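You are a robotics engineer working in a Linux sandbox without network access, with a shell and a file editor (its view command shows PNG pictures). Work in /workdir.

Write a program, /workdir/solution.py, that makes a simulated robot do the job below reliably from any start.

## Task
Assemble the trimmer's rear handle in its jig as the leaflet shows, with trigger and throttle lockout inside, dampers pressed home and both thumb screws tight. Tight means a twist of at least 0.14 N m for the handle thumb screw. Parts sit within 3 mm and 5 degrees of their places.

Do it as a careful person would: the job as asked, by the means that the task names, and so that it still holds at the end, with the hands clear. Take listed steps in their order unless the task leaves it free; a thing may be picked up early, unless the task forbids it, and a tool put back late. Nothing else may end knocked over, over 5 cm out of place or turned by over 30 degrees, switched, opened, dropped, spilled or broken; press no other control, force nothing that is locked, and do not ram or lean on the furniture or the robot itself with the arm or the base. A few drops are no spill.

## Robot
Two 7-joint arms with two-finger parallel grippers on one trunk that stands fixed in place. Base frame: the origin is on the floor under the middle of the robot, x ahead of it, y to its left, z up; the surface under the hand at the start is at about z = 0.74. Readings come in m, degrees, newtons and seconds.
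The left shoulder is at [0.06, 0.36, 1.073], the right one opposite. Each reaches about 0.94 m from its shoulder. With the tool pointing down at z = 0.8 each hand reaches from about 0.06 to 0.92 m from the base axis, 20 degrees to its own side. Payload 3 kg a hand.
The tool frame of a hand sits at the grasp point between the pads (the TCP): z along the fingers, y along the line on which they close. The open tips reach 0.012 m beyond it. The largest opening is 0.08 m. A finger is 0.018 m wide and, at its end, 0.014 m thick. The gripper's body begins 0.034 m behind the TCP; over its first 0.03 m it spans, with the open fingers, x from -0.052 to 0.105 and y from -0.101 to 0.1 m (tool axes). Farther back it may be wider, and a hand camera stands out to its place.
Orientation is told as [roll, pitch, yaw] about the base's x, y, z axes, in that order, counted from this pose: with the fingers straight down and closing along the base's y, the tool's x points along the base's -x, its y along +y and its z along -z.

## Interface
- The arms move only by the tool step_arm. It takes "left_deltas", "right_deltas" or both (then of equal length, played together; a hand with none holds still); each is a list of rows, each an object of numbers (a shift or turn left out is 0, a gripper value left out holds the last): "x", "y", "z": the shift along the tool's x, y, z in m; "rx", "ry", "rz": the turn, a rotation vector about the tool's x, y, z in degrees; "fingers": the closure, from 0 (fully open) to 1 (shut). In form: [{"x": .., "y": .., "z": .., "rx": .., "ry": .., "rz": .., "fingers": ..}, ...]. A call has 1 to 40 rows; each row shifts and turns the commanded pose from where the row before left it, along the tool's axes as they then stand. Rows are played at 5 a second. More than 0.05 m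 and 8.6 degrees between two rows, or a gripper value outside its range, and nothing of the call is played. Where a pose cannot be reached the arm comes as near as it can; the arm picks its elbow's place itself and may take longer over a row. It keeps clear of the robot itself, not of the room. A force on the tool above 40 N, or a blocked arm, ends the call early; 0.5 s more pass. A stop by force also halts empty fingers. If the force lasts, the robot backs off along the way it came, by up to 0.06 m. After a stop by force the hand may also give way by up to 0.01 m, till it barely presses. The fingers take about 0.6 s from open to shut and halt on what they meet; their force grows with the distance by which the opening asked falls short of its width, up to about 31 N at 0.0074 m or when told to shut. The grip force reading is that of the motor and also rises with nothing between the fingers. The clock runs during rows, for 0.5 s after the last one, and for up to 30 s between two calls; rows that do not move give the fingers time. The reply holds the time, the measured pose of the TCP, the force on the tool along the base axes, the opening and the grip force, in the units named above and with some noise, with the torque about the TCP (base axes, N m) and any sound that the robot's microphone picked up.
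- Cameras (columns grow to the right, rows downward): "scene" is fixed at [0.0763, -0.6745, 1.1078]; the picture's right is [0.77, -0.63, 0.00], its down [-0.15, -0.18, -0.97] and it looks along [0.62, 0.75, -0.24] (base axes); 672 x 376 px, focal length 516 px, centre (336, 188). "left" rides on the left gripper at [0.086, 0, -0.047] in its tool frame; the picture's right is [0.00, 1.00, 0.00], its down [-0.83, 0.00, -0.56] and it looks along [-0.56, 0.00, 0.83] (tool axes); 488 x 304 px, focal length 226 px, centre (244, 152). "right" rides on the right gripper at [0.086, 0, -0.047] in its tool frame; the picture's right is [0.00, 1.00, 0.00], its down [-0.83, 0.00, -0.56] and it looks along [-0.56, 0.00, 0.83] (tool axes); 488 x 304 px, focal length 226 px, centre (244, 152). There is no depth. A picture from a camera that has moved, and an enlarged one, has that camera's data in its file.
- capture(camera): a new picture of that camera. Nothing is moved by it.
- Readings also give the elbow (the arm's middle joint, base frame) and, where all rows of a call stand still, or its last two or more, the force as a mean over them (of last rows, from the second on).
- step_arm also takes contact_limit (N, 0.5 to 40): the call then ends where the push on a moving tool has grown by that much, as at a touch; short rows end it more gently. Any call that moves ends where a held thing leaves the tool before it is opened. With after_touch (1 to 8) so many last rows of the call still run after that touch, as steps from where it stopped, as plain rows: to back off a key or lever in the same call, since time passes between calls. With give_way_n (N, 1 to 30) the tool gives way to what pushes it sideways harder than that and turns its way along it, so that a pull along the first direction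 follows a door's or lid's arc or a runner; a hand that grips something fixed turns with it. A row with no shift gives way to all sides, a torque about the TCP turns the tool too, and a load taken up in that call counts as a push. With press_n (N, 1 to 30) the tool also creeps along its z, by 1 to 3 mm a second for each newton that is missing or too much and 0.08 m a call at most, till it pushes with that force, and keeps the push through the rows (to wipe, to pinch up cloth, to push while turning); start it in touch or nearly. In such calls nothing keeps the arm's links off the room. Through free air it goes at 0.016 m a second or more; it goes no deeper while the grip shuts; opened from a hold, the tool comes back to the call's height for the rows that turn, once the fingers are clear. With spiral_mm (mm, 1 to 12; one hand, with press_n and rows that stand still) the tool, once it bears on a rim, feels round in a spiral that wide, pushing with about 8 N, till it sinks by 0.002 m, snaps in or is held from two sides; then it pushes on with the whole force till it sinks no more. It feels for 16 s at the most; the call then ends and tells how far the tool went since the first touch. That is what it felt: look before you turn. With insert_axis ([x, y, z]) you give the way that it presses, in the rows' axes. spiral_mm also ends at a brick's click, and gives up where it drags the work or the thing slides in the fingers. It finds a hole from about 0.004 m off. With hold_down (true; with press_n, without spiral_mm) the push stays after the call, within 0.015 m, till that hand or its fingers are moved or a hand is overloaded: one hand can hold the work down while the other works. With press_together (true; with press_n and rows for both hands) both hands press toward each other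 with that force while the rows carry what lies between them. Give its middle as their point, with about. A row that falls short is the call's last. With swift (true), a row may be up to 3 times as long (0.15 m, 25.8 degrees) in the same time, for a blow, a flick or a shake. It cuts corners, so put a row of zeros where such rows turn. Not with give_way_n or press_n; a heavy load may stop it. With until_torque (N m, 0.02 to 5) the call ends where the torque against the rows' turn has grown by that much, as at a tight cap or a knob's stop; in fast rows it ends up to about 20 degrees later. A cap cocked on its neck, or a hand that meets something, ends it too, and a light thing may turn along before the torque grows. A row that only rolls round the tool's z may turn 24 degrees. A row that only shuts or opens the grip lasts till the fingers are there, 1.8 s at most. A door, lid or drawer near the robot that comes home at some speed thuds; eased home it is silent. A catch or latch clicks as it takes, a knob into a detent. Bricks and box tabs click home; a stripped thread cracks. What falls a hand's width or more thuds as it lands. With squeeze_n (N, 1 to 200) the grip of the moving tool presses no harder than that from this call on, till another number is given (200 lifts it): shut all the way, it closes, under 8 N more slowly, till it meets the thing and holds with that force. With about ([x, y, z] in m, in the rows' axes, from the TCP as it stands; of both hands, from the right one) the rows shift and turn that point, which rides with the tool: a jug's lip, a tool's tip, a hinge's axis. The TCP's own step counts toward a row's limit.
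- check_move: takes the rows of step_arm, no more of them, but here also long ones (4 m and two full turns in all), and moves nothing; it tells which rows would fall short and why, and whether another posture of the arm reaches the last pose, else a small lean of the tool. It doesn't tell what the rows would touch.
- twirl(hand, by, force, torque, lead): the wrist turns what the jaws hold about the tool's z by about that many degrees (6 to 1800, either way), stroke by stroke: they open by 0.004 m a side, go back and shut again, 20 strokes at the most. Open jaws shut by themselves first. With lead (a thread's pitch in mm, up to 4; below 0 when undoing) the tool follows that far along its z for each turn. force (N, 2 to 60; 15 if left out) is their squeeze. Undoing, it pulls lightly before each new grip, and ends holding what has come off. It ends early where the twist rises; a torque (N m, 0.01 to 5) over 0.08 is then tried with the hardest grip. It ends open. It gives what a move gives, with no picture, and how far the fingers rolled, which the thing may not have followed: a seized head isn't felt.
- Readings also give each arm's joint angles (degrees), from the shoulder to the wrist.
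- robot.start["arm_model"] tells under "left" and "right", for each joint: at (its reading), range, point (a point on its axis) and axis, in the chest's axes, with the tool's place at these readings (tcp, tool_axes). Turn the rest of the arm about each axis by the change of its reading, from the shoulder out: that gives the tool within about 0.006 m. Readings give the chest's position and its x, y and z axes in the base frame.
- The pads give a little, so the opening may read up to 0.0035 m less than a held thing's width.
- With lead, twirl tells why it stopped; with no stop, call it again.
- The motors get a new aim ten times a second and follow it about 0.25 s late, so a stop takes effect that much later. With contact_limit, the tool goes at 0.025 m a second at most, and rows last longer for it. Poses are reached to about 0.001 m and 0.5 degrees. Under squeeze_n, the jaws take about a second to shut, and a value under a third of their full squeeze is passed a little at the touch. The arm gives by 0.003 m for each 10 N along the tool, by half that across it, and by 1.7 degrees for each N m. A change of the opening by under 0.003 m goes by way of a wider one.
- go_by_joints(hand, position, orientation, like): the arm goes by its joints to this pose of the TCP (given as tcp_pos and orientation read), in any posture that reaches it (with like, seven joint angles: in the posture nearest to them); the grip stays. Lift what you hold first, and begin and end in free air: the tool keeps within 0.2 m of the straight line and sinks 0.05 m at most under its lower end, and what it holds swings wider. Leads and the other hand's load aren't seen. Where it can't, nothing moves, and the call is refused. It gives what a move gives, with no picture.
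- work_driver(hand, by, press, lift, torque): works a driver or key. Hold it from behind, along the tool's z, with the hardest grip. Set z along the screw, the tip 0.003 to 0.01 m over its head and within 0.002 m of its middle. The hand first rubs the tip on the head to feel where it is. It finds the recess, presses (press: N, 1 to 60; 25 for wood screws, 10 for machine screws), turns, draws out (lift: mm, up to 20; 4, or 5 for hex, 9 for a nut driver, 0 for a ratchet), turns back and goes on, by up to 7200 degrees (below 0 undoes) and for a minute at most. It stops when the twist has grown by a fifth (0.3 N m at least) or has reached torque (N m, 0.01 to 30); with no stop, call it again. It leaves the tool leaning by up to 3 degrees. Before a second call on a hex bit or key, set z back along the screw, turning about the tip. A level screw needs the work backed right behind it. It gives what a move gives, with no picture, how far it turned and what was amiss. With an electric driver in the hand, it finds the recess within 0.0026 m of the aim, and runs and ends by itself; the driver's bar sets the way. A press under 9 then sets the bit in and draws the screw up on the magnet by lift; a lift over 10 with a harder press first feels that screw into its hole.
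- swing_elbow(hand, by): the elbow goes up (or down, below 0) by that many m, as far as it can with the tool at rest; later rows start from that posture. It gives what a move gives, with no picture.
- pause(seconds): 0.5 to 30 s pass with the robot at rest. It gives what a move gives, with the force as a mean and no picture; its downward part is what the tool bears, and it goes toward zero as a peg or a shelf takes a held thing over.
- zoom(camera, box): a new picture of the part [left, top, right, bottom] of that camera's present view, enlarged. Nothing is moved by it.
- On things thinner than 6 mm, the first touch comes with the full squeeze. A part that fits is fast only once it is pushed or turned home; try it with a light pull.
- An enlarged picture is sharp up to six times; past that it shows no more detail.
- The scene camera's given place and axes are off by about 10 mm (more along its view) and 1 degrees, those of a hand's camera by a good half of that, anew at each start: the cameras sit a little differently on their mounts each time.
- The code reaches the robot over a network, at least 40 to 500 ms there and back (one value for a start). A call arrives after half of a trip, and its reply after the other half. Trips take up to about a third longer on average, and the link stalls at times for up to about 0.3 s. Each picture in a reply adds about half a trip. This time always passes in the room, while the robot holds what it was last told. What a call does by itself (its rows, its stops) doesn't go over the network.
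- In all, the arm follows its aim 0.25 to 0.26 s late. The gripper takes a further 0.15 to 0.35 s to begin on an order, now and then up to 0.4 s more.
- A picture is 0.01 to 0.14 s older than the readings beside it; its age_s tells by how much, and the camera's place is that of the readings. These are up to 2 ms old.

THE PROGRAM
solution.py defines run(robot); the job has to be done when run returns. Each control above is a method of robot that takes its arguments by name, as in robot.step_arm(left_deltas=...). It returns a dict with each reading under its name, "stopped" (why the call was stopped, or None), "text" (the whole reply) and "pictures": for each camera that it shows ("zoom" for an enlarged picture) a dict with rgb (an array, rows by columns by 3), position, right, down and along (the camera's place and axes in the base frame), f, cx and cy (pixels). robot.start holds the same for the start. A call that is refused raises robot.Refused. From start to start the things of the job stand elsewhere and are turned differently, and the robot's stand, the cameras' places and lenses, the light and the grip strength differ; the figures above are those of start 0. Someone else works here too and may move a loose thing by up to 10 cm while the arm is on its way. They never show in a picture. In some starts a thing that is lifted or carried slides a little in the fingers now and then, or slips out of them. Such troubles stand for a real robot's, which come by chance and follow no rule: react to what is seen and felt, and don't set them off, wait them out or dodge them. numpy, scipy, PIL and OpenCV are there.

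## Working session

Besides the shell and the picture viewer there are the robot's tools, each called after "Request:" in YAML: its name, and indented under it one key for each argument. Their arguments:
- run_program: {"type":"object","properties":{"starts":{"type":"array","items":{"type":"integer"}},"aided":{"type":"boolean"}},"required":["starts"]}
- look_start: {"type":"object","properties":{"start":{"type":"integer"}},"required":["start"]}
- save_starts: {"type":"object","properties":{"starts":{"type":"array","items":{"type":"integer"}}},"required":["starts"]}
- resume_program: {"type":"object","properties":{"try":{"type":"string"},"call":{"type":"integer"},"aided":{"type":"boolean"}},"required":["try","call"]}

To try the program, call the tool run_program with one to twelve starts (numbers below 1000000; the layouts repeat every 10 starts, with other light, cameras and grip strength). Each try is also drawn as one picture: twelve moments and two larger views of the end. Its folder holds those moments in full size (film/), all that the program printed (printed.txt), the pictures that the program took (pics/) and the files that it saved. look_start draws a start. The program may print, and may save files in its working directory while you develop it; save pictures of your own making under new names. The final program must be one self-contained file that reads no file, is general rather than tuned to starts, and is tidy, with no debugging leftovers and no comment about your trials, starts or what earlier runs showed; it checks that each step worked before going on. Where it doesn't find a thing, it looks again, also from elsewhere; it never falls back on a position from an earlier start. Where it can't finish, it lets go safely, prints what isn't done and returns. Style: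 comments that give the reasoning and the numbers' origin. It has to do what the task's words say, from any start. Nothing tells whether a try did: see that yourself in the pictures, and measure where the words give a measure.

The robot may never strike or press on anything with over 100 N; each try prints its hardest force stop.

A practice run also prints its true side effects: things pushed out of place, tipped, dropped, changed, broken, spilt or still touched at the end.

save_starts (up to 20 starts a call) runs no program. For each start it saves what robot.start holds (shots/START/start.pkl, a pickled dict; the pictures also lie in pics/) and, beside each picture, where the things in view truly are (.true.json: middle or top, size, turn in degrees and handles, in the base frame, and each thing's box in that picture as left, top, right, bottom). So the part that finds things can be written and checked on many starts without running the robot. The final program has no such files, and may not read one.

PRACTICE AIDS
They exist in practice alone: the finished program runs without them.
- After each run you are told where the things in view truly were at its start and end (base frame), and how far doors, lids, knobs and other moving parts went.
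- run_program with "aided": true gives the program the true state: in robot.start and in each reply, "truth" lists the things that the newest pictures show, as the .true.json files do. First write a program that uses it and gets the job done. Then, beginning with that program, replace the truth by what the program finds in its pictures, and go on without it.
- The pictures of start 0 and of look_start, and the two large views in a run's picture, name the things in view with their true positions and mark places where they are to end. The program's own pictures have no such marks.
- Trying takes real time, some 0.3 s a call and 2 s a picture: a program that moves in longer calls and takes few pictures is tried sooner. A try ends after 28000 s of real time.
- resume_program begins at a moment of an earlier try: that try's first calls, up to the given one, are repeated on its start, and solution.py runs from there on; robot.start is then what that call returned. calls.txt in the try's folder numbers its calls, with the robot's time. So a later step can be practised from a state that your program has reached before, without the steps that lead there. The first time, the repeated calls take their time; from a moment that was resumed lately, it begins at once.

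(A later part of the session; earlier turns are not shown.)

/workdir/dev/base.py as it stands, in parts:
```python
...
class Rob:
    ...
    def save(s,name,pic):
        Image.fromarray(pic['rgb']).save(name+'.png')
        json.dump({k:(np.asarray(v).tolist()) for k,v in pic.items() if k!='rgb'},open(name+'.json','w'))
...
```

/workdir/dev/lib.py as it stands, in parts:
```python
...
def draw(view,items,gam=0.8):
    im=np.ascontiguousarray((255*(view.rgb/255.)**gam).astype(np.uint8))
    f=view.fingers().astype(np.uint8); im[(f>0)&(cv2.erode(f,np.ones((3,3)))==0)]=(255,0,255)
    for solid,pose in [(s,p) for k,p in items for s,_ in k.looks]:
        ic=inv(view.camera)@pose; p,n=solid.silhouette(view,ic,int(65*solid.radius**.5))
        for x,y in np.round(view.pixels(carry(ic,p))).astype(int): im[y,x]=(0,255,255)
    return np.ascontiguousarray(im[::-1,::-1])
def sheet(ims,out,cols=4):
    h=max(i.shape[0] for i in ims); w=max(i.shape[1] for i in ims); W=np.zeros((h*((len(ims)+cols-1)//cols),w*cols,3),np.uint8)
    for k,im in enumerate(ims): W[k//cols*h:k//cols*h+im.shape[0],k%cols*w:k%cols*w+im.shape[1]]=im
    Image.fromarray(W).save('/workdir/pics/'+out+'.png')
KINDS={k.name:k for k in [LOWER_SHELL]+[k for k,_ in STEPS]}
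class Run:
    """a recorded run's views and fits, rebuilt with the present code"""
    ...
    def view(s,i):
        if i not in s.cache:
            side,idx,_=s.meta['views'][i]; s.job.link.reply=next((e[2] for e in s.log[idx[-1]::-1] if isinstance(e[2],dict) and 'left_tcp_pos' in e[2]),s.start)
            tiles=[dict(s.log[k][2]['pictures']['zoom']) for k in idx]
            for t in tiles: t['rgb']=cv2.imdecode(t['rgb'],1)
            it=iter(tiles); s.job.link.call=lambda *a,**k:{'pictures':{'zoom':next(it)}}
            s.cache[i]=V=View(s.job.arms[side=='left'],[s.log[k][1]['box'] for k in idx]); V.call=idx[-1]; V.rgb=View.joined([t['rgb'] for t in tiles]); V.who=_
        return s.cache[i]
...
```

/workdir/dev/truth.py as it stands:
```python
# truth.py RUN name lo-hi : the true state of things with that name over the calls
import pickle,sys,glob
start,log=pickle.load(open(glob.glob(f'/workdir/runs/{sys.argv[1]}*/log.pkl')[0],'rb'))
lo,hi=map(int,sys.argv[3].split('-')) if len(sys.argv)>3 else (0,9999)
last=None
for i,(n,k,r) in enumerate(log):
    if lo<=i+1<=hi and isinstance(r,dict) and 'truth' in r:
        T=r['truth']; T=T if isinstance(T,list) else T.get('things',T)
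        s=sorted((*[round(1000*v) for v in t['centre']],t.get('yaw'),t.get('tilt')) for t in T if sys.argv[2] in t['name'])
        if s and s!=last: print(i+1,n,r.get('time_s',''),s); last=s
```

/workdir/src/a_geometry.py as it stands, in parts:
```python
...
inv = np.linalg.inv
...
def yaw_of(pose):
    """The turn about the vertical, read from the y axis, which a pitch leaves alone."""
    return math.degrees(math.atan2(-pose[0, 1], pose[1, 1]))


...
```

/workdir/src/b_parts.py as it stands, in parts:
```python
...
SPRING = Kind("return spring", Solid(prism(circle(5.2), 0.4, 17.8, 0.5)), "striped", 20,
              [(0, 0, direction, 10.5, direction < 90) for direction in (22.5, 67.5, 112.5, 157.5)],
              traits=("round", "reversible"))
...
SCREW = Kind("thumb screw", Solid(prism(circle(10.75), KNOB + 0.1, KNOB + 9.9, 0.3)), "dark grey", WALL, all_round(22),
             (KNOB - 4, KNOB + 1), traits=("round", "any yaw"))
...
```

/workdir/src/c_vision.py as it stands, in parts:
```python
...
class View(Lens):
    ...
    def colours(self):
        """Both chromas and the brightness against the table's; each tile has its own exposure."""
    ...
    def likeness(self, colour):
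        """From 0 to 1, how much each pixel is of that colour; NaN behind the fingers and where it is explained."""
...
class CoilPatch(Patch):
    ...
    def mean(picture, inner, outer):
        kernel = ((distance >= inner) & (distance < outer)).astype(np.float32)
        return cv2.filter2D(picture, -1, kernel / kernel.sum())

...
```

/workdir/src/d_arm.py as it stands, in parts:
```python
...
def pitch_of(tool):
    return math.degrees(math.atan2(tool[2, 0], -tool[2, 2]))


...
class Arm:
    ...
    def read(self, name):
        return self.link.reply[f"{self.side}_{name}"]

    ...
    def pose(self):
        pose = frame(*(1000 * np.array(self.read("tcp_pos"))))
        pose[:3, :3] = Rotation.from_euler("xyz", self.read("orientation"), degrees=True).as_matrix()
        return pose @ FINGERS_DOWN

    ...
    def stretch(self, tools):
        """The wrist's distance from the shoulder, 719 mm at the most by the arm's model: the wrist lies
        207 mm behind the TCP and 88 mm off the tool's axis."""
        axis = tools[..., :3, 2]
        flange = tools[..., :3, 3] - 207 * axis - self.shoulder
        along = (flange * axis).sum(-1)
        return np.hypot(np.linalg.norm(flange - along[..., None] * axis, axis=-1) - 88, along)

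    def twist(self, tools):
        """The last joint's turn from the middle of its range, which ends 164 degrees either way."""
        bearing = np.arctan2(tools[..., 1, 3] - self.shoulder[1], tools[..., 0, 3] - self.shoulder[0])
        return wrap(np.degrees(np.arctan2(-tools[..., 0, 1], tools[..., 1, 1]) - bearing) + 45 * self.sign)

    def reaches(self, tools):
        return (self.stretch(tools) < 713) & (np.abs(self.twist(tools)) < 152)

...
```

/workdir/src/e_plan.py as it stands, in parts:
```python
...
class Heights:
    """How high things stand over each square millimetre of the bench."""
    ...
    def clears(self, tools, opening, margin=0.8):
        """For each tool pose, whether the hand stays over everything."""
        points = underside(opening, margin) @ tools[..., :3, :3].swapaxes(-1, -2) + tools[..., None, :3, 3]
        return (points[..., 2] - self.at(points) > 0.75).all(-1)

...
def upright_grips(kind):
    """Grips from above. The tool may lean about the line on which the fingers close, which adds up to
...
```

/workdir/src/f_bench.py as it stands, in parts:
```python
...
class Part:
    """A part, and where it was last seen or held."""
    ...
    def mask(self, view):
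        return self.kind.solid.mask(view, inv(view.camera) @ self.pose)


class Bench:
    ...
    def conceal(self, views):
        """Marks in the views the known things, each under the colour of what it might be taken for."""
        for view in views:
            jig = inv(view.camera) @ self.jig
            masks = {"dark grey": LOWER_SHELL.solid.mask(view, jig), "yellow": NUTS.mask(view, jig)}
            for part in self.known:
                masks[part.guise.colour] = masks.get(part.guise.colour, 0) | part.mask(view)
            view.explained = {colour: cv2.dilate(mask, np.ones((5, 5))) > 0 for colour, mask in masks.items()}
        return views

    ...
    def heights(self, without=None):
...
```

Request:
run_program:
  starts: [10,12,14,15]
  aided: true

```text
start 10: the program ran to its end; ended at 988 s after 431 calls; force stops 0; side effects: none; picture: runs/023_start10/film.png
truly, at the start (base frame, m): upper handle shell middle [0.823, 0.277, 0.747], turned 61.0 degrees; throttle trigger middle [0.604, 0.191, 0.749], turned 40.0 degrees; throttle lockout lever middle [0.582, 0.339, 0.749], turned 49.0 degrees; return spring middle [0.758, -0.198, 0.749], turned 31.0 degrees; stop switch middle [0.83, -0.155, 0.749], turned -46.0 degrees; throttle cable guide middle [0.629, -0.225, 0.749], turned -140.0 degrees; vibration damper middle [0.671, -0.248, 0.749], turned 23.0 degrees; vibration damper middle [0.722, -0.23, 0.749], turned 90.0 degrees; handle thumb screw middle [0.899, -0.304, 0.757], turned -135.0 degrees; handle thumb screw middle [0.893, -0.139, 0.757], turned 56.0 degrees; line eyelet middle [0.665, -0.41, 0.75], turned -90.0 degrees; line eyelet middle [0.665, -0.485, 0.75], turned -84.0 degrees; lower handle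 shell middle [0.769, 0.001, 0.763], turned -90.0 degrees; line head housing middle [0.795, -0.48, 0.761], turned -80.0 degrees; screw block middle [0.85, -0.25, 0.753], turned -90.0 degrees; feed spring middle [0.67, -0.59, 0.747], turned -90.0 degrees
truly, at the end (base frame, m): upper handle shell middle [0.769, 0.002, 0.773], turned -90.0 degrees; throttle trigger middle [0.79, -0.031, 0.765], turned -91.0 degrees; throttle lockout lever middle [0.808, 0.02, 0.765], turned -89.0 degrees; return spring middle [0.799, -0.004, 0.765], turned -92.0 degrees; stop switch middle [0.81, -0.082, 0.765], turned -135.0 degrees; vibration damper middle [0.774, -0.084, 0.766], turned -135.0 degrees; handle thumb screw middle [0.735, 0.092, 0.777], turned -172.0 degrees; handle thumb screw middle [0.751, -0.069, 0.777], turned -28.0 degrees; feed spring middle [0.67, -0.59, 0.747], turned -90.0 degrees; line eyelet middle [0.665, -0.485, 0.75], turned -84.0 degrees; line eyelet middle [0.665, -0.41, 0.75], turned -90.0 degrees; cracked pulley middle [0.795, 0.695, 0.756], turned -90.0 degrees; line head housing middle [0.795, -0.48, 0.761], turned -80.0 degrees; scrap tray middle [0.81, 0.86, 0.754], turned -90.0 degrees; friction plate middle [0.905, 0.695, 0.747], turned -90.0 degrees
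The handle is assembled and both thumb screws are tight.
calls 431 cpu 41.8

start 12: the program ran to its end; ended at 1251 s after 616 calls; force stops 0; side effects: none; picture: runs/023_start12/film.png
truly, at the start (base frame, m): upper handle shell middle [0.886, 0.07, 0.747], turned -78.0 degrees; throttle trigger middle [0.727, 0.025, 0.749], turned 168.0 degrees; throttle lockout lever middle [0.681, 0.173, 0.749], turned 131.0 degrees; return spring middle [0.621, -0.096, 0.749], turned 81.0 degrees; stop switch middle [0.716, -0.394, 0.749], turned -2.0 degrees; throttle cable guide middle [0.643, -0.286, 0.749], turned -61.0 degrees; vibration damper middle [0.614, -0.239, 0.749], turned 57.0 degrees; vibration damper middle [0.763, -0.367, 0.749], turned -168.0 degrees; handle thumb screw middle [0.695, -0.137, 0.757], turned 35.0 degrees; handle thumb screw middle [0.94, -0.282, 0.757], turned 43.0 degrees; line eyelet middle [0.715, -0.61, 0.75], turned -90.0 degrees; lower handle shell middle [0.819, -0.199, 0.763], turned -90.0 degrees
truly, at the end (base frame, m): upper handle shell middle [0.819, -0.199, 0.773], turned -90.0 degrees; throttle trigger middle [0.839, -0.233, 0.765], turned -90.0 degrees; throttle lockout lever middle [0.858, -0.181, 0.765], turned -89.0 degrees; return spring middle [0.848, -0.204, 0.765], turned -78.0 degrees; handle thumb screw middle [0.706, -0.134, 0.757], turned 51.0 degrees; handle thumb screw middle [0.801, -0.27, 0.777], turned -50.0 degrees; line eyelet middle [0.715, -0.61, 0.75], turned -90.0 degrees; line eyelet middle [0.715, -0.685, 0.75], turned -84.0 degrees; feed spring middle [0.72, -0.79, 0.747], turned -90.0 degrees; line head housing middle [0.845, -0.68, 0.761], turned -80.0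 degrees; scrap tray middle [0.86, 0.66, 0.754], turned -90.0 degrees; cracked pulley middle [0.845, 0.495, 0.756], turned -90.0 degrees
Trying again: the fingers closed to 0 mm on the return spring.
Trying again: the part has slipped out of the fingers.
Stopped: the thumb screw is nowhere to be seen. Not done: thumb screw.
calls 616 cpu 104.0

start 14: the program ran to its end; ended at 1179 s after 499 calls; force stops 0; side effects: none; picture: runs/023_start14/film.png
truly, at the start (base frame, m): upper handle shell middle [0.839, 0.283, 0.747], turned -169.0 degrees; throttle trigger middle [0.653, 0.174, 0.749], turned -119.0 degrees; throttle lockout lever middle [0.796, 0.141, 0.749], turned -27.0 degrees; return spring middle [0.723, 0.144, 0.749], turned -117.0 degrees; stop switch middle [0.698, -0.256, 0.749], turned 88.0 degrees; throttle cable guide middle [0.654, -0.164, 0.749], turned 50.0 degrees; vibration damper middle [0.66, -0.385, 0.749], turned -53.0 degrees; vibration damper middle [0.619, -0.381, 0.749], turned -60.0 degrees; handle thumb screw middle [0.788, -0.25, 0.757], turned 168.0 degrees; handle thumb screw middle [0.799, -0.434, 0.757], turned -45.0 degrees; line eyelet middle [0.665, -0.46, 0.75], turned -90.0 degrees; lower handle shell middle [0.769, -0.049, 0.763], turned -90.0 degrees; line eyelet middle [0.665, -0.535, 0.75], turned -84.0 degrees
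truly, at the end (base frame, m): upper handle shell middle [0.769, -0.049, 0.773], turned -90.0 degrees; throttle trigger middle [0.79, -0.082, 0.765], turned -91.0 degrees; throttle lockout lever middle [0.81, -0.032, 0.765], turned -90.0 degrees; return spring middle [0.799, -0.054, 0.765], turned -89.0 degrees; throttle cable guide middle [0.751, -0.152, 0.765], turned -90.0 degrees; handle thumb screw middle [0.751, -0.119, 0.777], turned 154.0 degrees; handle thumb screw middle [0.736, 0.042, 0.777], turned 32.0 degrees; line eyelet middle [0.665, -0.535, 0.75], turned -84.0 degrees; line eyelet middle [0.665, -0.46, 0.75], turned -90.0 degrees; cracked pulley middle [0.795, 0.645, 0.756], turned -90.0 degrees; line head housing middle [0.795, -0.53, 0.761], turned -80.0 degrees; scrap tray middle [0.81, 0.81, 0.754], turned -90.0 degrees; friction plate middle [0.905, 0.645, 0.747], turned -90.0 degrees
Trying again: the part has slipped out of the fingers.
Trying again: the upper shell isn't where it was.
Trying again: the part has slipped out of the fingers.
The handle is assembled and both thumb screws are tight.
calls 499 cpu 82.1

start 15: the program ran to its end; ended at 419 s after 264 calls; force stops 0; side effects: none; picture: runs/023_start15/film.png
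truly, at the start (base frame, m): upper handle shell middle [0.768, 0.311, 0.747], turned -72.0 degrees; throttle trigger middle [0.596, 0.16, 0.749], turned 31.0 degrees; throttle lockout lever middle [0.623, 0.263, 0.749], turned 103.0 degrees; return spring middle [0.884, 0.062, 0.749], turned 138.0 degrees; stop switch middle [0.756, -0.295, 0.749], turned 113.0 degrees; throttle cable guide middle [0.634, -0.336, 0.749], turned -173.0 degrees; vibration damper middle [0.915, -0.29, 0.749], turned 17.0 degrees; vibration damper middle [0.791, -0.194, 0.749], turned 148.0 degrees; handle thumb screw middle [0.695, -0.274, 0.757], turned 46.0 degrees; handle thumb screw middle [0.758, -0.145, 0.757], turned 47.0 degrees; line eyelet middle [0.665, -0.41, 0.75], turned -90.0 degrees; line eyelet middle [0.665, -0.485, 0.75], turned -84.0 degrees; lower handle shell middle [0.769, 0.001, 0.763], turned -90.0 degrees; screw block middle [0.85, -0.25, 0.753], turned -90.0 degrees
truly, at the end (base frame, m): upper handle shell middle [0.768, 0.311, 0.747], turned -72.0 degrees; throttle trigger middle [0.596, 0.16, 0.749], turned 31.0 degrees; throttle lockout lever middle [0.623, 0.263, 0.749], turned 103.0 degrees; return spring middle [0.884, 0.062, 0.749], turned 138.0 degrees; stop switch middle [0.809, -0.085, 0.765], turned -136.0 degrees; throttle cable guide middle [0.75, -0.102, 0.765], turned -90.0 degrees; vibration damper middle [0.726, -0.085, 0.766], turned 152.0 degrees; vibration damper middle [0.773, -0.085, 0.766], turned -77.0 degrees; handle thumb screw middle [0.695, -0.274, 0.757], turned 46.0 degrees; handle thumb screw middle [0.758, -0.145, 0.757], turned 47.0 degrees; feed spring middle [0.67, -0.59, 0.747], turned -90.0 degrees; line eyelet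 middle [0.665, -0.485, 0.75], turned -84.0 degrees; line eyelet middle [0.665, -0.41, 0.75], turned -90.0 degrees; cracked pulley middle [0.795, 0.695, 0.756], turned -90.0 degrees; line head housing middle [0.795, -0.48, 0.761], turned -80.0 degrees; scrap tray middle [0.81, 0.86, 0.754], turned -90.0 degrees
Trying again: there is no way to take the return spring.
Trying again: there is no way to take the return spring.
Trying again: there is no way to take the return spring.
Trying again: there is no way to take the return spring.
Trying again: there is no way to take the return spring.
Trying again: there is no way to take the return spring.
Trying again: there is no way to take the return spring.
Trying again: there is no way to take the return spring.
Trying again: there is no way to take the return spring.
Trying again: there is no way to take the return spring.
Trying again: there is no way to take the return spring.
Trying again: there is no way to take the return spring.
Trying again: there is no way to take the return spring.
Trying again: there is no way to take the return spring.
Trying again: there is no way to take the return spring.
Trying again: there is no way to take the return spring.
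Trying again: there is no way to take the return spring.
Trying again: there is no way to take the return spring.
Trying again: there is no way to take the return spring.
Trying again: there is no way to take the return spring.
Stopped: 20 tries have failed. Not done: return spring, trigger, throttle lockout, upper shell, thumb screw, thumb screw.
calls 264 cpu 61.7
```

```bash
cd /workdir; cat dev/n.sh; cat dev/calls.py; cat dev/rs.py; dev/n.sh 023_start15 "spring|plan|TROUB" 200 | head -20
```

```text
#!/bin/sh
# n.sh RUN pattern
for f in /workdir/runs/$1*/notes.txt; do echo "== $f"; grep -v '^  File\|^    [a-z~^]\|Traceback' $f | grep -E "$2" | cut -c1-${3:-170}; done
# calls.py RUN name lo-hi: arm readings and the truth of the named thing
import pickle,glob,sys,numpy as np
start,log=pickle.load(open(glob.glob(f'/workdir/runs/{sys.argv[1]}*/log.pkl')[0],'rb'))
lo,hi=map(int,sys.argv[3].split('-'))
for i in range(lo-1,hi):
    n,k,r=log[i]
    if n!='zoom' and isinstance(r,dict):
        s=k.get('hand') or ('left' if 'left_deltas' in k else 'right')
        T=r.get('truth',[]); T=T if isinstance(T,list) else T.get('things',T)
        t=[(*[round(1000*v) for v in t['centre']],round(t.get('yaw')),t.get('tilt')) for t in T if sys.argv[2] in t['name']]
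        print(i+1,s[0],[round(1000*v) for v in r[s+'_tcp_pos']],[round(v) for v in r[s+'_orientation']],round(1000*r[s+'_opening'],1),[round(v) for v in r[s+'_ft_force']],*t,r.get('heard') or '',(r['stopped'] or '')[:50])
# rs.py RUN lo-hi [n]: the recognise fits' views with overlays
from lib import *
r=Run(sys.argv[1]); lo,hi=map(int,sys.argv[2].split('-')); ims=[]
for name,vs,p0,a,k,(p,share),who in r.fits:
    if who=='recognise' and lo<=r.meta['views'][vs[0]][1][-1]<=hi:
        for v in vs:
            V=r.view(v); ims.append(label(cv2.resize(draw(V,[] if p is None else [(KINDS[name],p)],0.7),(488,304),interpolation=cv2.INTER_AREA),f'{V.call} v{v} {share:.2f} lean {0 if p is None else lean_of(p):.0f}'))
sheet(ims[:int(sys.argv[3]) if len(sys.argv)>3 else 12],'a',3)
== /workdir/runs/023_start15/notes.txt
 77 return spring [(1.04, 883, 62, 0), (0.77, 795, -174, 0), (0.68, 656, -592, 0), (0.61, 677, -595, 0)]
 78 plan damper right direct cost 1.25 pitch -0.00 0.00 yaw 45.00 grip [0 0 23.5] 18
 83 plan damper right direct cost 0.64 pitch -0.00 0.00 yaw 45.00 grip [0 0 23.5] 18
106 plan damper right direct cost 8.52 pitch 30.00 30.00 yaw 180.00 grip [-4.81 0 24.64] 18
108 plan damper right direct cost 7.80 pitch 24.00 24.00 yaw 180.00 grip [-3.81 0 24.7] 18
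133 plan cable guide right direct cost 3.78 pitch 0.00 0.00 yaw -90.00 grip [0 0 25.1] 12.00
135 plan cable guide right direct cost 3.00 pitch 0.00 0.00 yaw -90.00 grip [0 0 25.1] 12.00
156 plan stop switch right direct cost 5.13 pitch 12.00 12.00 yaw -90.00 grip [0 -1.94 24.38] 20.00
158 plan stop switch right direct cost 4.17 pitch 12.00 12.00 yaw -90.00 grip [0 -1.94 24.38] 20.00
187   spring [883.26 61.6 740.39 0 0 137.5] 0.80
187 TROUBLE there is no way to take the return spring
191   spring [883.19 61.6 740.39 0 0 138] 0.80
191 TROUBLE there is no way to take the return spring
195   spring [883.05 61.59 740.39 0 0 138] 0.82
195 TROUBLE there is no way to take the return spring
199   spring [883.11 61.73 740.39 0 0 138] 0.80
199 TROUBLE there is no way to take the return spring
203   spring [883.08 61.7 740.39 0 0 138] 0.81
203 TROUBLE there is no way to take the return spring
```

```bash
cd /workdir; awk '$1>200' runs/023_start12/notes.txt | cut -c1-220 | grep -v "lower\|share\|shell\|hold" | head -120
```

```text
219 return spring [(0.88, 643, -163, 0)]
225   located return spring 1.00 [642.4 -162.9 749.3] lean 0.00 yaw 87.50
225   settled return spring True [642.4 -162.9 749.3] 0.00 0.00
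229   spring [642.36 -162.65 740.2 0 0 88] 0.71
229 plan return spring right direct cost 3.07 pitch -12.00 -12.00 yaw 67.50 grip [-0.75 -1.81 24.38] 10.50
231 plan return spring right direct cost 2.34 pitch -12.00 -12.00 yaw 67.50 grip [-0.75 -1.81 24.38] 10.50
236   shut 9.30 20.60 [0.7, 0.0, -0.3]
248   aligned [0.29 0.31 -0.38] 0.30
249   gap -0.11 [-0.28 0.8 0.11]
255   sits stop switch [-0.4 -0.08 1.66] 0.24 time 446.70
255   sits cable guide [-0.24 0.3 0.6] -0.42 time 446.70
255   sits damper [-0.4 -0.45 0.97] 0 time 446.70
255   sits damper [-0.09 -0.38 1.2] 0 time 446.70
259   spring [847.31 -205.45 756.2 0 -0 -93.06] 0.91
259   sits return spring [-0.09 -0.5 -0] -2.88 time 452.50
259 plan trigger right direct cost 6.95 pitch 6.00 6.00 yaw 40.20 grip [-20.32 -38.12 24.01] 17.50
261   measured trigger 1 [711.02 9.3 740.19 0 0 167.35] change [0.32 0.33 -0.01] 1.00
261 plan trigger right direct cost 6.18 pitch 6.00 6.00 yaw 40.20 grip [-20.32 -38.12 24.01] 17.50
264   measured trigger 2 [710.93 9.13 740.19 0 0 167.51] change [-0.09 -0.17 0] 0.89
268   shut 16.20 20.90 [0.0, 0.3, 0.9]
269   in hand [-0.26 -0.4 0.08 -0.04 0.08 0.5] 1.00
274   aligned [-0.31 -0.03 0.8] 0.29
275   gap 0.85 [-1.14 -0.34 -0.85]
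281   sits trigger [0.26 0.17 1.04] 0.63 time 495.90
281   sits stop switch [-0.31 -0.2 1.66] 0.14 time 495.90
281   sits cable guide [-0.22 0.19 0.6] -0.59 time 495.90
281   sits damper [-0.41 -0.54 0.97] 0 time 495.90
281   sits damper [-0.07 -0.48 1.2] 0 time 495.90
285   spring [848.45 -204.71 756.2 0 -0 -94.06] 0.85
285   sits return spring [0.69 0.27 -0] -3.96 time 501.60
289   spring [848.29 -204.84 756.2 0 -0 -94.06] 0.90
289 plan return spring right direct cost 5.62 pitch -12.00 -12.00 yaw 157.50 grip [1.81 -0.75 24.38] 10.50
291 plan return spring right direct cost 4.90 pitch -12.00 -12.00 yaw 157.50 grip [1.81 -0.75 24.38] 10.50
296   shut 9.00 21.50 [1.0, -0.3, -0.6]
303   aligned [-0.05 -0.4 -0.38] 0.21
304   gap 0.38 [-0.67 -0.01 -0.38]
310   sits trigger [-0.08 0.01 1.04] 0.90 time 539.40
310   sits stop switch [-0.32 -0.15 1.66] 0.06 time 539.40
310   sits cable guide [-0.24 0.22 0.6] -0.64 time 539.40
310   sits damper [-0.42 -0.49 0.97] 0 time 539.40
310   sits damper [-0.08 -0.43 1.2] 0 time 539.40
314   spring [848.11 -204.68 756.2 0 -0 -90.1] 0.87
314   sits return spring [0.55 0.12 -0] -0.07 time 545.10
314 plan throttle lockout left via [681.  23.] lean 0 cost 9.05 pitch 0.00 0.00 yaw 56.50 grip [6.2 9.8 16] 15.30
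317   measured throttle lockout 1 [717.86 160.55 740.17 0 0 131.1] change [0.18 -0.11 -0.02] 0.97
317 plan throttle lockout left via [681.  23.] lean 0 cost 8.13 pitch -0.00 0.00 yaw 56.50 grip [6.2 9.8 16] 15.30
320   measured throttle lockout 2 [717.41 160.48 740.18 0 0 131.02] change [-0.45 -0.07 0.01] 0.85
324   shut 14.70 20.50 [0.6, 0.0, 0.5]
325   in hand [0.24 -0.41 0.26 -0.18 0.32 -0.09] 1.00
334 plan throttle lockout right direct cost 3.65 pitch 18.00 18.00 yaw -123.50 grip [4.65 7.46 24.61] 15.30
337   measured throttle lockout 1 [679.17 24.38 740.23 -0 0 -89.56] change [-1.45 0.88 0.03] 0.93
337 plan throttle lockout right direct cost 2.97 pitch 18.00 18.00 yaw -123.50 grip [4.65 7.46 24.61] 15.30
341   measured throttle lockout 2 [679.06 24.4 740.26 -0 0 -89.52] change [-0.11 0.02 0.03] 0.94
345   shut 14.70 21.00 [0.2, 1.0, -0.6]
346   in hand [-0.18 0.11 0.25 0.28 0.01 -0.08] 0.97
351   aligned [0.29 0.2 0.32] 0.23
352   gap 0.00 [0.52 0.22 -0]
358   sits throttle lockout [0.05 -0.52 1.29] -0.02 time 624.50
358   sits trigger [-0.24 -0.11 1.04] 0.94 time 624.50
358   sits stop switch [-0.44 -0.29 1.66] 0.17 time 624.50
358   sits cable guide [-0.27 0.12 0.6] -0.55 time 624.50
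358   sits damper [-0.3 -0.43 0.97] 0 time 624.50
358   sits damper [0 -0.35 1.2] 0 time 624.50
362   spring [848.96 -203.43 756.2 0 -0 -89.1] 0.87
362   sits return spring [0.57 -0 -0] 0.84 time 630.30
371   shut 23.70 21.20 [-0.6, -0.8, 0.0]
372   in hand [-0.13 -0.23 -0.68 -0.04 0.09 -0.25] 0.58
390   shut 23.80 20.70 [-0.2, -1.0, 0.0]
391   in hand [0.43 0.58 0.41 -0.11 0.11 -0.44] 0.93
394   SLID
397   aligned [-0.36 0.27 0.02] 0.27
398   gap -0.40 [-0.2 -0.25 0.4]
404 plan thumb screw right direct cost 18.34 pitch 36.00 36.00 yaw 164.69 grip [-7.94 2.17 40.33] 22
413   shut 20.80 21.60 [0.7, 0.5, 0.6]
420   aligned [0.18 0.08 -0.11] 0.32
421   gap -1.32 [0.67 0.18 1.32]
429   twirl [0.86 0.62 3.5] None 1040.00 None 34.10
430   twirl [1.16 1.02 6.2] None 900.00 None 33.20
431   twirl [-0.04 1.52 7] the twist at the wrist rose to the torque asked for 235.00 None 34.00
437     pressed 4 {} [-3.3, -0.8, 5.1] None 
438   felt 5.90
438 plan thumb screw right direct cost 0.79 pitch 0.00 0.00 yaw 45.00 grip [0 0 32] 22
440   measured thumb screw 1 [695.36 -137.2 740.14 -0 0 -0.91] change [0.06 -0.69 -0.06] 0.79
440 plan thumb screw right direct cost 0.19 pitch 0.00 0.00 yaw 45.00 grip [0 0 32] 22
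443   measured thumb screw 2 [695.75 -137.08 740.1 -0 0 -0.91] change [0.39 0.12 -0.04] 0.53
445   shut 21.00 21.00 [-0.1, -0.9, -0.6]
446   in hand [-0.63 -0.9 -0.08 0.32 -0.28 -0.02] 0.88
448 TROUBLE the part has slipped out of the fingers
458 thumb screw [(0.9, 706, -134, 0)]
458   stray [825 -255 757.2] 0.74
458   stray [840 -217.5 761.2] 0.69
458   stray [807.5 -242.5 791.2] 0.68
458   stray [817.5 -140 761.2] 0.65
464   located thumb screw 0.40 [705.73 -133.85 768.64] lean 4.73 yaw -179.20
470   located thumb screw 0.06 [816.92 -268.85 753.74] lean 72.00 yaw 94.74
476   located thumb screw 0.08 [832.25 -219.31 769.37] lean 96.22 yaw 60.97
482   located thumb screw 0.16 [804.75 -249.1 792.37] lean 53.38 yaw 57.78
488   located thumb screw 0.18 [803.44 -134.32 775.81] lean 85.09 yaw -133.62
494   located thumb screw 0.30 [706.13 -133.56 767.81] lean 20.36 yaw 157.63
526 thumb screw [(1.04, 706, -133, 0)]
526   stray [965 260 758.2] 0.35
526   stray [512.5 -92.5 764.2] 0.32
526   stray [495 -310 745.2] 0.31
526   stray [500 42.5 745.2] 0.31
534   located thumb screw 0.00
541   located thumb screw 0.02 [525.65 -85.07 754.36] lean 69.71 yaw -142.91
547   located thumb screw 0.04 [489.03 -309.66 753.69] lean 60.86 yaw 167.36
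555   located thumb screw 0.03 [484.44 44.45 758.35] lean 30.23 yaw -138.59
588 thumb screw [(1.02, 706, -134, 0), (0.48, 432, -395, 0)]
588   stray [957.5 260 779.2] 0.38
588   stray [937.5 260 779.2] 0.36
588   stray [917.5 260 779.2] 0.32
588   stray [977.5 260 764.2] 0.30
589   unwind left [108.8, -8.3, -138.0, 130.1, -7.9, 43.9, -159.3]
597   located thumb screw 0.05 [957.41 269.71 781.77] lean 93.68 yaw -90.06
603   located thumb screw 0.36 [951.74 266.77 821.54] lean 92.13 yaw -91.10
609   located thumb screw 0.06 [899.04 267.94 793.37] lean 90.92 yaw -83.06
615   located thumb screw 0.13 [972.88 272.69 750.35] lean 90.00 yaw 90.00
```

```bash
cd /workdir/dev; cat lib.py; cat t35.py | head -40; ./py truth.py 023_start12 spring 200-440 | tail -30
```

```text
import glob,pickle,sys,re,time
from PIL import Image
exec(''.join(open(f).read() for f in sorted(glob.glob('/workdir/src/[a-z]_*.py'))))
np.set_printoptions(suppress=True,linewidth=160)
def loadlog(run):
    start,log=pickle.load(open(glob.glob(f'/workdir/runs/{run}*/log.pkl')[0],'rb'))
    for n,k,r in log:
        if isinstance(r,dict):
            for p in r.get('pictures',{}).values(): p['rgb']=cv2.imdecode(p['rgb'],1)
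    return start,log
class Done(Exception): pass
class Replay:
    """feeds the recorded replies back; moves are matched loosely"""
    class Refused(Exception): pass
    def __init__(s,run): s.start,s.log=loadlog(run); s.i=0
    def __getattr__(s,name):
        def f(**k):
            if s.i>=len(s.log): raise Done('log ended')
            n,kk,r=s.log[s.i]; s.i+=1
            if n!=name: raise Done(f'call {s.i}: log has {n}, asked {name}')
            if isinstance(r,str): raise s.Refused(r)
            return r
        return f
_init=View.__init__
ALL=[]
def draw(view,items,gam=0.8):
    im=np.ascontiguousarray((255*(view.rgb/255.)**gam).astype(np.uint8))
    f=view.fingers().astype(np.uint8); im[(f>0)&(cv2.erode(f,np.ones((3,3)))==0)]=(255,0,255)
    for solid,pose in [(s,p) for k,p in items for s,_ in k.looks]:
        ic=inv(view.camera)@pose; p,n=solid.silhouette(view,ic,int(65*solid.radius**.5))
        for x,y in np.round(view.pixels(carry(ic,p))).astype(int): im[y,x]=(0,255,255)
    return np.ascontiguousarray(im[::-1,::-1])
def sheet(ims,out,cols=4):
    h=max(i.shape[0] for i in ims); w=max(i.shape[1] for i in ims); W=np.zeros((h*((len(ims)+cols-1)//cols),w*cols,3),np.uint8)
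    for k,im in enumerate(ims): W[k//cols*h:k//cols*h+im.shape[0],k%cols*w:k%cols*w+im.shape[1]]=im
    Image.fromarray(W).save('/workdir/pics/'+out+'.png')
KINDS={k.name:k for k in [LOWER_SHELL]+[k for k,_ in STEPS]}
class Run:
    """a recorded run's views and fits, rebuilt with the present code"""
    def __init__(s,run):
        s.dir=glob.glob(f'/workdir/runs/{run}*/')[0]
        s.start,s.log=pickle.load(open(s.dir+'log.pkl','rb')); s.meta=m=pickle.load(open(s.dir+'meta.pkl','rb'))
        class R: start=s.start
        s.job=j=Job(R); j.jig=j.bench.jig=m['jig']; s.fits=m['fits']; s.cache={}
        for a in j.arms: a.mount,_,a.table_colour=m['arms'][a.side]; a.calibrated=True
        for a in j.arms: a.offset=m.get('offsets',{}).get(a.side,np.zeros(3))
    def view(s,i):
        if i not in s.cache:
            side,idx,_=s.meta['views'][i]; s.job.link.reply=next((e[2] for e in s.log[idx[-1]::-1] if isinstance(e[2],dict) and 'left_tcp_pos' in e[2]),s.start)
            tiles=[dict(s.log[k][2]['pictures']['zoom']) for k in idx]
            for t in tiles: t['rgb']=cv2.imdecode(t['rgb'],1)
            it=iter(tiles); s.job.link.call=lambda *a,**k:{'pictures':{'zoom':next(it)}}
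            s.cache[i]=V=View(s.job.arms[side=='left'],[s.log[k][1]['box'] for k in idx]); V.call=idx[-1]; V.rgb=View.joined([t['rgb'] for t in tiles]); V.who=_
        return s.cache[i]
def label(im,t): cv2.putText(im,t,(3,14),0,0.5,(255,255,255),2); cv2.putText(im,t,(3,14),0,0.5,(0,0,0),1); return im
exec(open("lib.py").read())
r=Run('022_start0'); b=r.job.bench; b.others,b.bare=r.meta['others'],r.meta['bare']
for a in r.job.arms: a.room=Heights(b.others)
F=[f for f in r.fits if f[6]=='recognise']
def plan(kind,f,p):
    b.parts=[Part(KINDS[n],q,l) for n,q,l in f[4]['parts']]
    part=[q for q in b.parts if q.kind is kind][0]; b.settle(part,p); t=time.time()
    T,d=r.job.plan(part,b.jig@STEPS[5+(kind is LOCKOUT)][1]); print('    up',T.goal[2,:3].round(2),'lowest',carry(T.goal,kind.points)[:,2].min().round(1),round(time.time()-t,1)); return T
def note(*a): print(' '.join(str(np.round(x,1)) if not isinstance(x,(str,bool)) else str(x) for x in a))
for i in (3,16,17):
    f=F[i]; T=plan(KINDS[f[0]],f,f[5][0])
up=frame(700,200,740+75)@frame(pitch=90); T=plan(LOCKOUT,f,up)
plan(LOCKOUT,f,frame(700,200,759)@frame(pitch=180))
p=frame(700,200,0)@nudge((0,0,0,90,0,0))@frame(yaw=-17.9); plan(LOCKOUT,f,raised(p,740-carry(p,LOCKOUT.points)[:,2].min()))
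200 zoom  [(643, -163, 749, 86.0, 0)]
235 step_arm 412.9 [(643, -162, 749, 86.0, 1)]
238 step_arm 416.2 [(643, -162, 773, 86.0, 1)]
239 step_arm 423.1 [(847, -205, 803, -93.0, 1)]
240 zoom  [(847, -205, 803, -92.0, 1)]
241 step_arm 425.0 [(847, -205, 788, -92.0, 1)]
242 step_arm 426.0 [(848, -205, 788, -92.0, 1)]
244 step_arm 427.9 [(847, -204, 788, -92.0, 1)]
245 step_arm 428.9 [(848, -205, 788, -92.0, 1)]
246 step_arm 429.9 [(847, -204, 788, -92.0, 1)]
247 step_arm 430.9 [(847, -205, 788, -92.0, 1)]
249 step_arm 435.3 [(848, -205, 765, -92.0, 0)]
276 step_arm 484.9 [(849, -205, 765, -92.0, 0)]
298 step_arm 521.5 [(848, -204, 789, -92.0, 0)]
299 step_arm 522.7 [(848, -205, 802, -89.0, 0)]
301 step_arm 524.6 [(847, -205, 788, -88.0, 0)]
302 step_arm 525.6 [(848, -204, 788, -89.0, 0)]
304 step_arm 529.9 [(848, -205, 765, -88.0, 0)]
315 step_arm 550.2 [(720, -790, 747, -90.0, 0), (848, -205, 765, -88.0, 0)]
336 step_arm 594.6 [(848, -205, 765, -88.0, 0)]
353 step_arm 618.8 [(849, -204, 765, -88.0, 0)]
363 step_arm 635.3 [(720, -790, 747, -90.0, 0), (849, -204, 765, -88.0, 0)]
383 step_arm 674.5 [(849, -204, 765, -88.0, 0)]
398 step_arm 696.9 [(849, -203, 765, -88.0, 0)]
421 step_arm 732.0 [(847, -204, 765, -79.0, 0)]
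422 step_arm 733.4 [(847, -203, 765, -79.0, 0)]
429 twirl 808.6 [(847, -205, 765, -79.0, 0)]
431 twirl 914.1 [(848, -205, 765, -78.0, 0)]
437 step_arm 926.5 [(848, -204, 765, -78.0, 0)]
```

```bash
cd /workdir/dev; ./py rs.py 023_start12 460-500 6
```

```text
(no output)
```

View /workdir/pics/a.png

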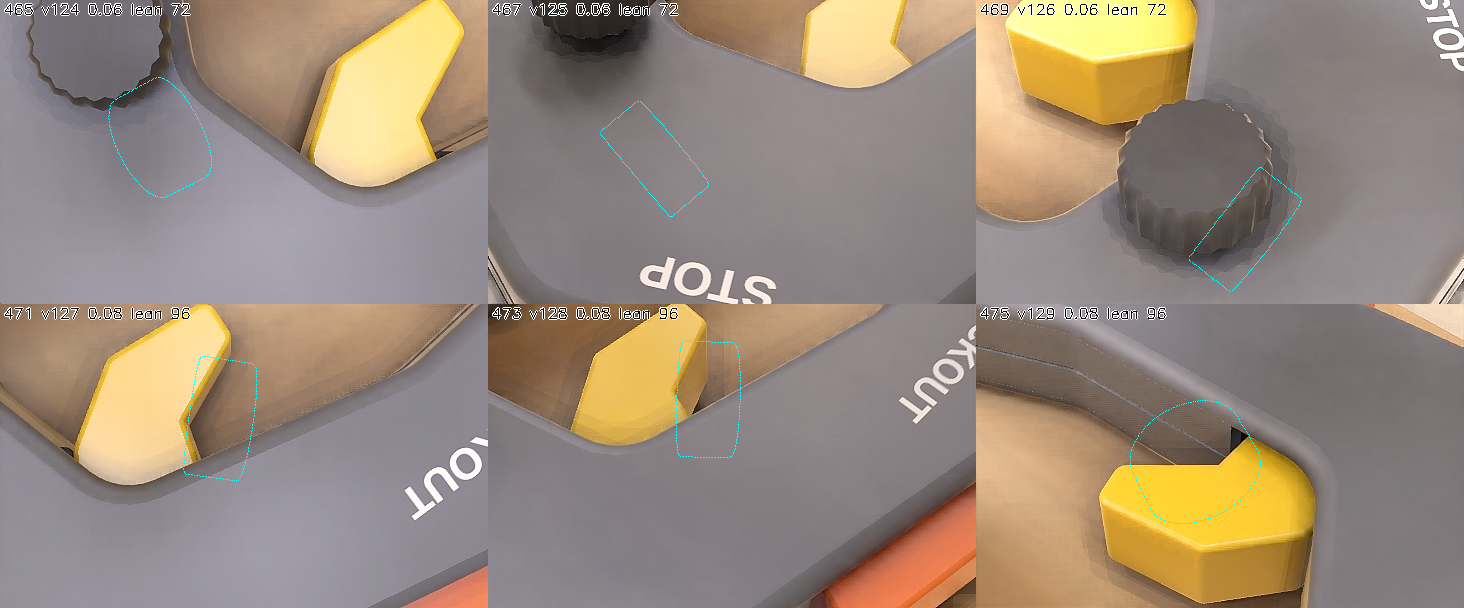

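```bash
cd /workdir/dev; cat > t37.py <<'E'
exec(open("lib.py").read())
r=Run('023_start12'); b=r.job.bench; b.others,b.bare=r.meta['others'],r.meta['bare']
F=[f for f in r.fits if f[6]=='recognise' and f[0]=='thumb screw']
ims=[]
for f in (F[0],F[1]):
    b.parts=[Part(KINDS[n],q,l) for n,q,l in f[4]['parts']]
    V=b.conceal([r.view(v) for v in f[1]])
    ims+=[cv2.resize(draw(v,[(SCREW,f[5][0])]),(488,304)) for v in V]
    ims+=[cv2.resize((255*np.nan_to_num(v.likeness('black'),nan=.3)).astype(np.uint8)[::-1,::-1,None].repeat(3,2),(488,304)) for v in V]
    for v in V:
        l=v.colours()[2]; m=SCREW.solid.mask(v,inv(v.camera)@f[5][0])>0
        print(np.percentile(l[m],[5,25,50,75,95]).round(2), v.explained['dark grey'].mean(), np.median(l[v.explained['dark grey']]) if v.explained['dark grey'].any() else None)
sheet(ims,'a',3)
E
./py t37.py
```

```text
[-1.39 -0.7  -0.61 -0.57 -0.54] 0.0 None
[-1.67 -1.5  -0.75 -0.71 -0.59] 0.0 None
[-1.46 -1.31 -1.24 -1.2  -0.47] 0.07981018119068162 -0.7982297
[-1.21 -0.34 -0.28 -0.19 -0.12] 0.7355815897325281 -0.11484051
[-0.17 -0.11 -0.07 -0.04 -0.02] 0.892128181622088 -0.07396841
[-1.08 -0.92 -0.71 -0.49 -0.18] 0.7928777502157032 -0.120967865
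```

View /workdir/pics/a.png

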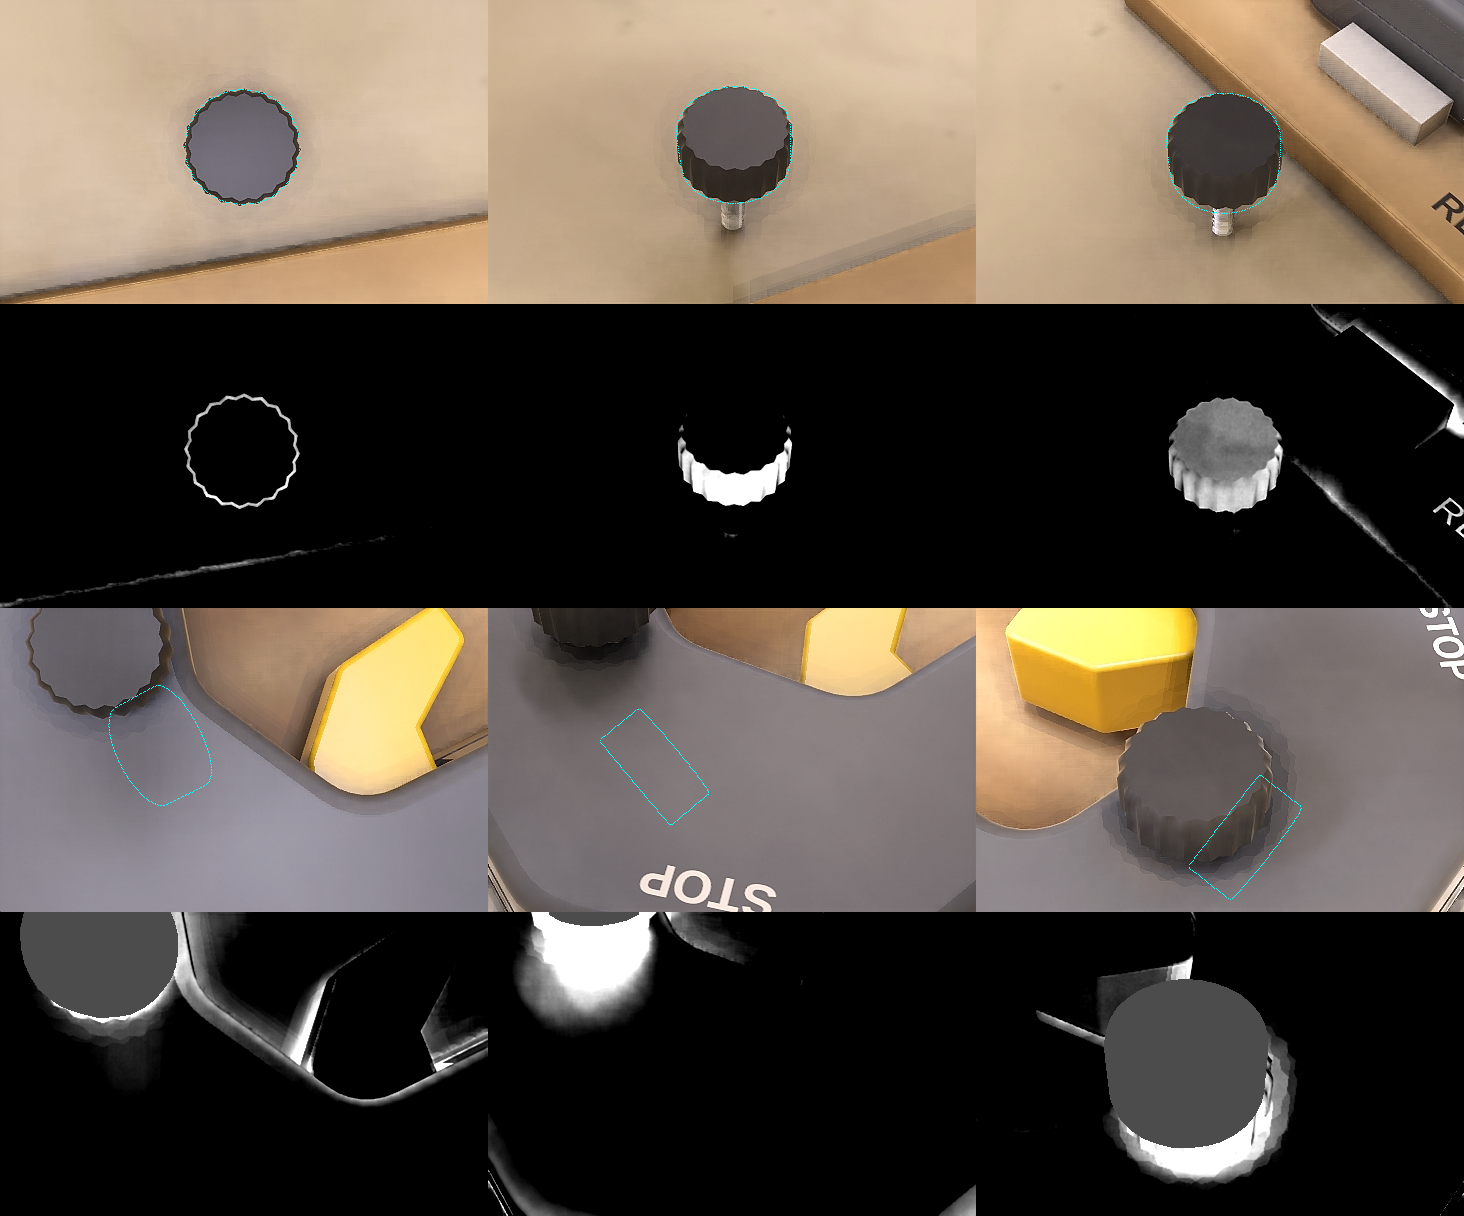

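```bash
cd /workdir/dev; ./py calls.py 023_start12 "return spring" 393-432 | cut -c1-170; for r in 023_start10 023_start14 018_start1 018_start3; do echo $r; ./py truth.py $r "return spring" 230-600 | tail -8; done
```

```text
393 r [771, -204, 809] [0, 0, 90] 23.7 [0, 1, -2] (849, -204, 765, -88, 0)  
395 r [770, -204, 797] [1, -1, 90] 23.7 [0, 0, -1] (849, -204, 765, -88, 0)  
396 r [770, -204, 797] [1, -1, 90] 23.7 [0, 0, 0] (849, -204, 765, -88, 0)  
398 r [770, -204, 784] [0, -1, 90] 23.7 [1, -2, 1] (849, -203, 765, -88, 0)  
399 r [770, -204, 782] [1, -1, 90] 31.7 [2, 0, 1] (849, -203, 765, -88, 0)  
400 r [770, -204, 802] [1, -1, 90] 31.7 [0, 0, -1] (849, -203, 765, -88, 0)  
401 r [771, -203, 842] [1, -1, 90] 79.9 [0, 1, 0] (849, -203, 765, -88, 0)  
403 r [774, -197, 905] [0, 34, 177] 79.9 [0, 1, 0] (849, -203, 765, -88, 0)  
405 r [934, -279, 839] [0, 36, 164] 79.9 [0, 0, 0] (849, -203, 765, -88, 0)  
406 r [932, -280, 841] [0, 36, 164] 79.9 [0, 0, 0] (849, -203, 765, -88, 0)  
407 r [930, -280, 792] [0, 36, 164] 29.7 [0, 1, 0] (849, -203, 765, -88, 0)  
408 r [932, -280, 793] [0, 36, 164] 29.7 [1, 0, 0] (849, -203, 765, -88, 0)  
409 r [931, -279, 780] [0, 36, 164] 29.7 [0, 0, 0] (849, -203, 765, -88, 0)  
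410 r [931, -279, 780] [0, 36, 164] 29.7 [1, 0, 0] (849, -203, 765, -88, 0)  
411 r [932, -280, 780] [0, 36, 164] 29.7 [1, -1, 0] (849, -203, 765, -88, 0)  
412 r [932, -280, 780] [0, 36, 164] 20.8 [0, -1, 0] (849, -203, 765, -88, 0)  
413 r [932, -280, 780] [0, 36, 164] 20.8 [1, 0, 1] (849, -203, 765, -88, 0)  
415 r [931, -280, 804] [0, 36, 164] 20.8 [0, 0, 0] (849, -203, 765, -88, 0)  
416 r [799, -261, 839] [0, 36, 105] 20.8 [0, 0, 0] (849, -203, 765, -88, 0)  
418 r [799, -261, 823] [0, 36, 105] 20.8 [0, 0, -1] (849, -203, 765, -88, 0)  
419 r [798, -260, 824] [0, 36, 104] 20.8 [0, 0, 0] (849, -203, 765, -88, 0)  
421 r [798, -261, 805] [0, 36, 105] 20.8 [0, 0, -2] (847, -204, 765, -79, 0)  
422 r [798, -261, 805] [0, 36, 105] 29.7 [0, 0, 0] (847, -203, 765, -79, 0)  
423 r [797, -260, 825] [0, 36, 105] 29.7 [0, 0, 1] (847, -203, 765, -79, 0)  
424 r [797, -261, 866] [0, 36, 105] 80.0 [0, 0, 0] (847, -203, 765, -79, 0)  
426 r [802, -268, 822] [0, 0, 30] 31.9 [0, -1, 0] (847, -203, 765, -79, 0)  
427 r [801, -268, 824] [0, 0, 30] 31.9 [1, 0, 0] (847, -203, 765, -79, 0)  
428 r [801, -268, 803] [0, 0, 30] 31.9 [0, 1, 0] (847, -203, 765, -79, 0)  
429 r [800, -269, 800] [0, 1, -110] 34.1 [1, 0, -1] (847, -205, 765, -79, 0)  
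430 r [799, -270, 797] [0, 1, -110] 33.2 [0, 0, -1] (847, -205, 765, -79, 0)  
431 r [800, -270, 796] [0, 0, 46] 34.0 [0, 0, -1] (848, -205, 765, -78, 0)  the twist at the wrist rose to the torque asked fo
432 r [800, -270, 796] [0, 0, 46] 37.9 [-1, -1, 1] (848, -205, 765, -78, 0)  
023_start10
236 step_arm 371.1 [(798, -4, 765, -92.0, 0)]
373 twirl 637.4 [(798, -6, 765, -93.0, 0)]
375 twirl 736.4 [(797, -5, 765, -92.0, 0)]
380 step_arm 745.2 [(798, -4, 765, -91.0, 0)]
404 step_arm 780.6 [(798, -4, 766, -92.0, 1)]
405 step_arm 782.2 [(798, -4, 765, -92.0, 0)]
419 twirl 868.2 [(797, -5, 765, -92.0, 0)]
421 twirl 968.4 [(799, -4, 765, -92.0, 0)]
023_start14
447 twirl 822.6 [(798, -55, 765, -89.0, 0)]
448 twirl 886.0 [(799, -55, 765, -88.0, 0)]
449 twirl 923.5 [(797, -54, 765, -89.0, 0)]
454 step_arm 933.4 [(798, -54, 765, -89.0, 0)]
474 step_arm 969.2 [(798, -53, 765, -89.0, 0)]
488 twirl 1057.3 [(797, -53, 765, -89.0, 0)]
489 twirl 1118.8 [(797, -54, 765, -89.0, 0)]
490 twirl 1157.0 [(799, -54, 765, -89.0, 0)]
018_start1
231 step_arm 382.3 [(797, -4, 765, -89.0, 0)]
261 step_arm 437.4 [(798, -3, 765, -89.0, 0)]
317 step_arm 535.5 [(797, -6, 765, -91.0, 0)]
333 twirl 712.2 [(798, -5, 765, -91.0, 0)]
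357 step_arm 758.0 [(798, -4, 765, -92.0, 0)]
368 twirl 840.8 [(797, -4, 765, -92.0, 0)]
369 twirl 902.3 [(797, -4, 765, -91.0, 0)]
370 twirl 938.7 [(798, -4, 765, -91.0, 0)]
018_start3
333 step_arm 487.3 [(798, -155, 766, -89.0, 0)]
334 step_arm 489.5 [(798, -155, 765, -89.0, 0)]
346 twirl 563.7 [(799, -155, 765, -89.0, 0)]
347 twirl 623.6 [(798, -155, 765, -88.0, 0)]
348 twirl 656.0 [(797, -153, 765, -88.0, 0)]
378 step_arm 694.9 [(798, -155, 765, -89.0, 0)]
386 twirl 827.0 [(798, -155, 765, -90.0, 0)]
387 twirl 861.7 [(799, -155, 765, -90.0, 0)]
```

```bash
cd /workdir/dev; cat > t38.py <<'E'
exec(open("lib.py").read())
r=Run('023_start15'); b=r.job.bench; b.others,b.bare=r.meta['others'],r.meta['bare']
for a in r.job.arms: a.room=Heights(b.others)
b.parts=[Part(KINDS[n],q) for n,q,s in r.meta['parts']]
part=[q for q in b.parts if q.kind is SPRING][0]
H=b.heights(part); g=upright_grips(SPRING)
tools=part.pose@g.tools
for a in r.job.arms:
    ok=a.reaches(tools); print(a.side, ok.sum(), [(round(yaw_of(t)),round(pitch_of(t)),round(a.stretch(t)),round(a.twist(t)),bool(H.clears(t,12.5,0))) for t in tools[ok]][:20])
im=np.clip((H.grid-735)*5,0,255).astype(np.uint8)[::-1,::-1]
Image.fromarray(im).save('/workdir/pics/a.png')
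E
./py t38.py
```

```text
right 0 []
left 3 [(160, 36, 707, -135, False), (160, 42, 702, -135, False), (160, 48, 700, -135, False)]
```

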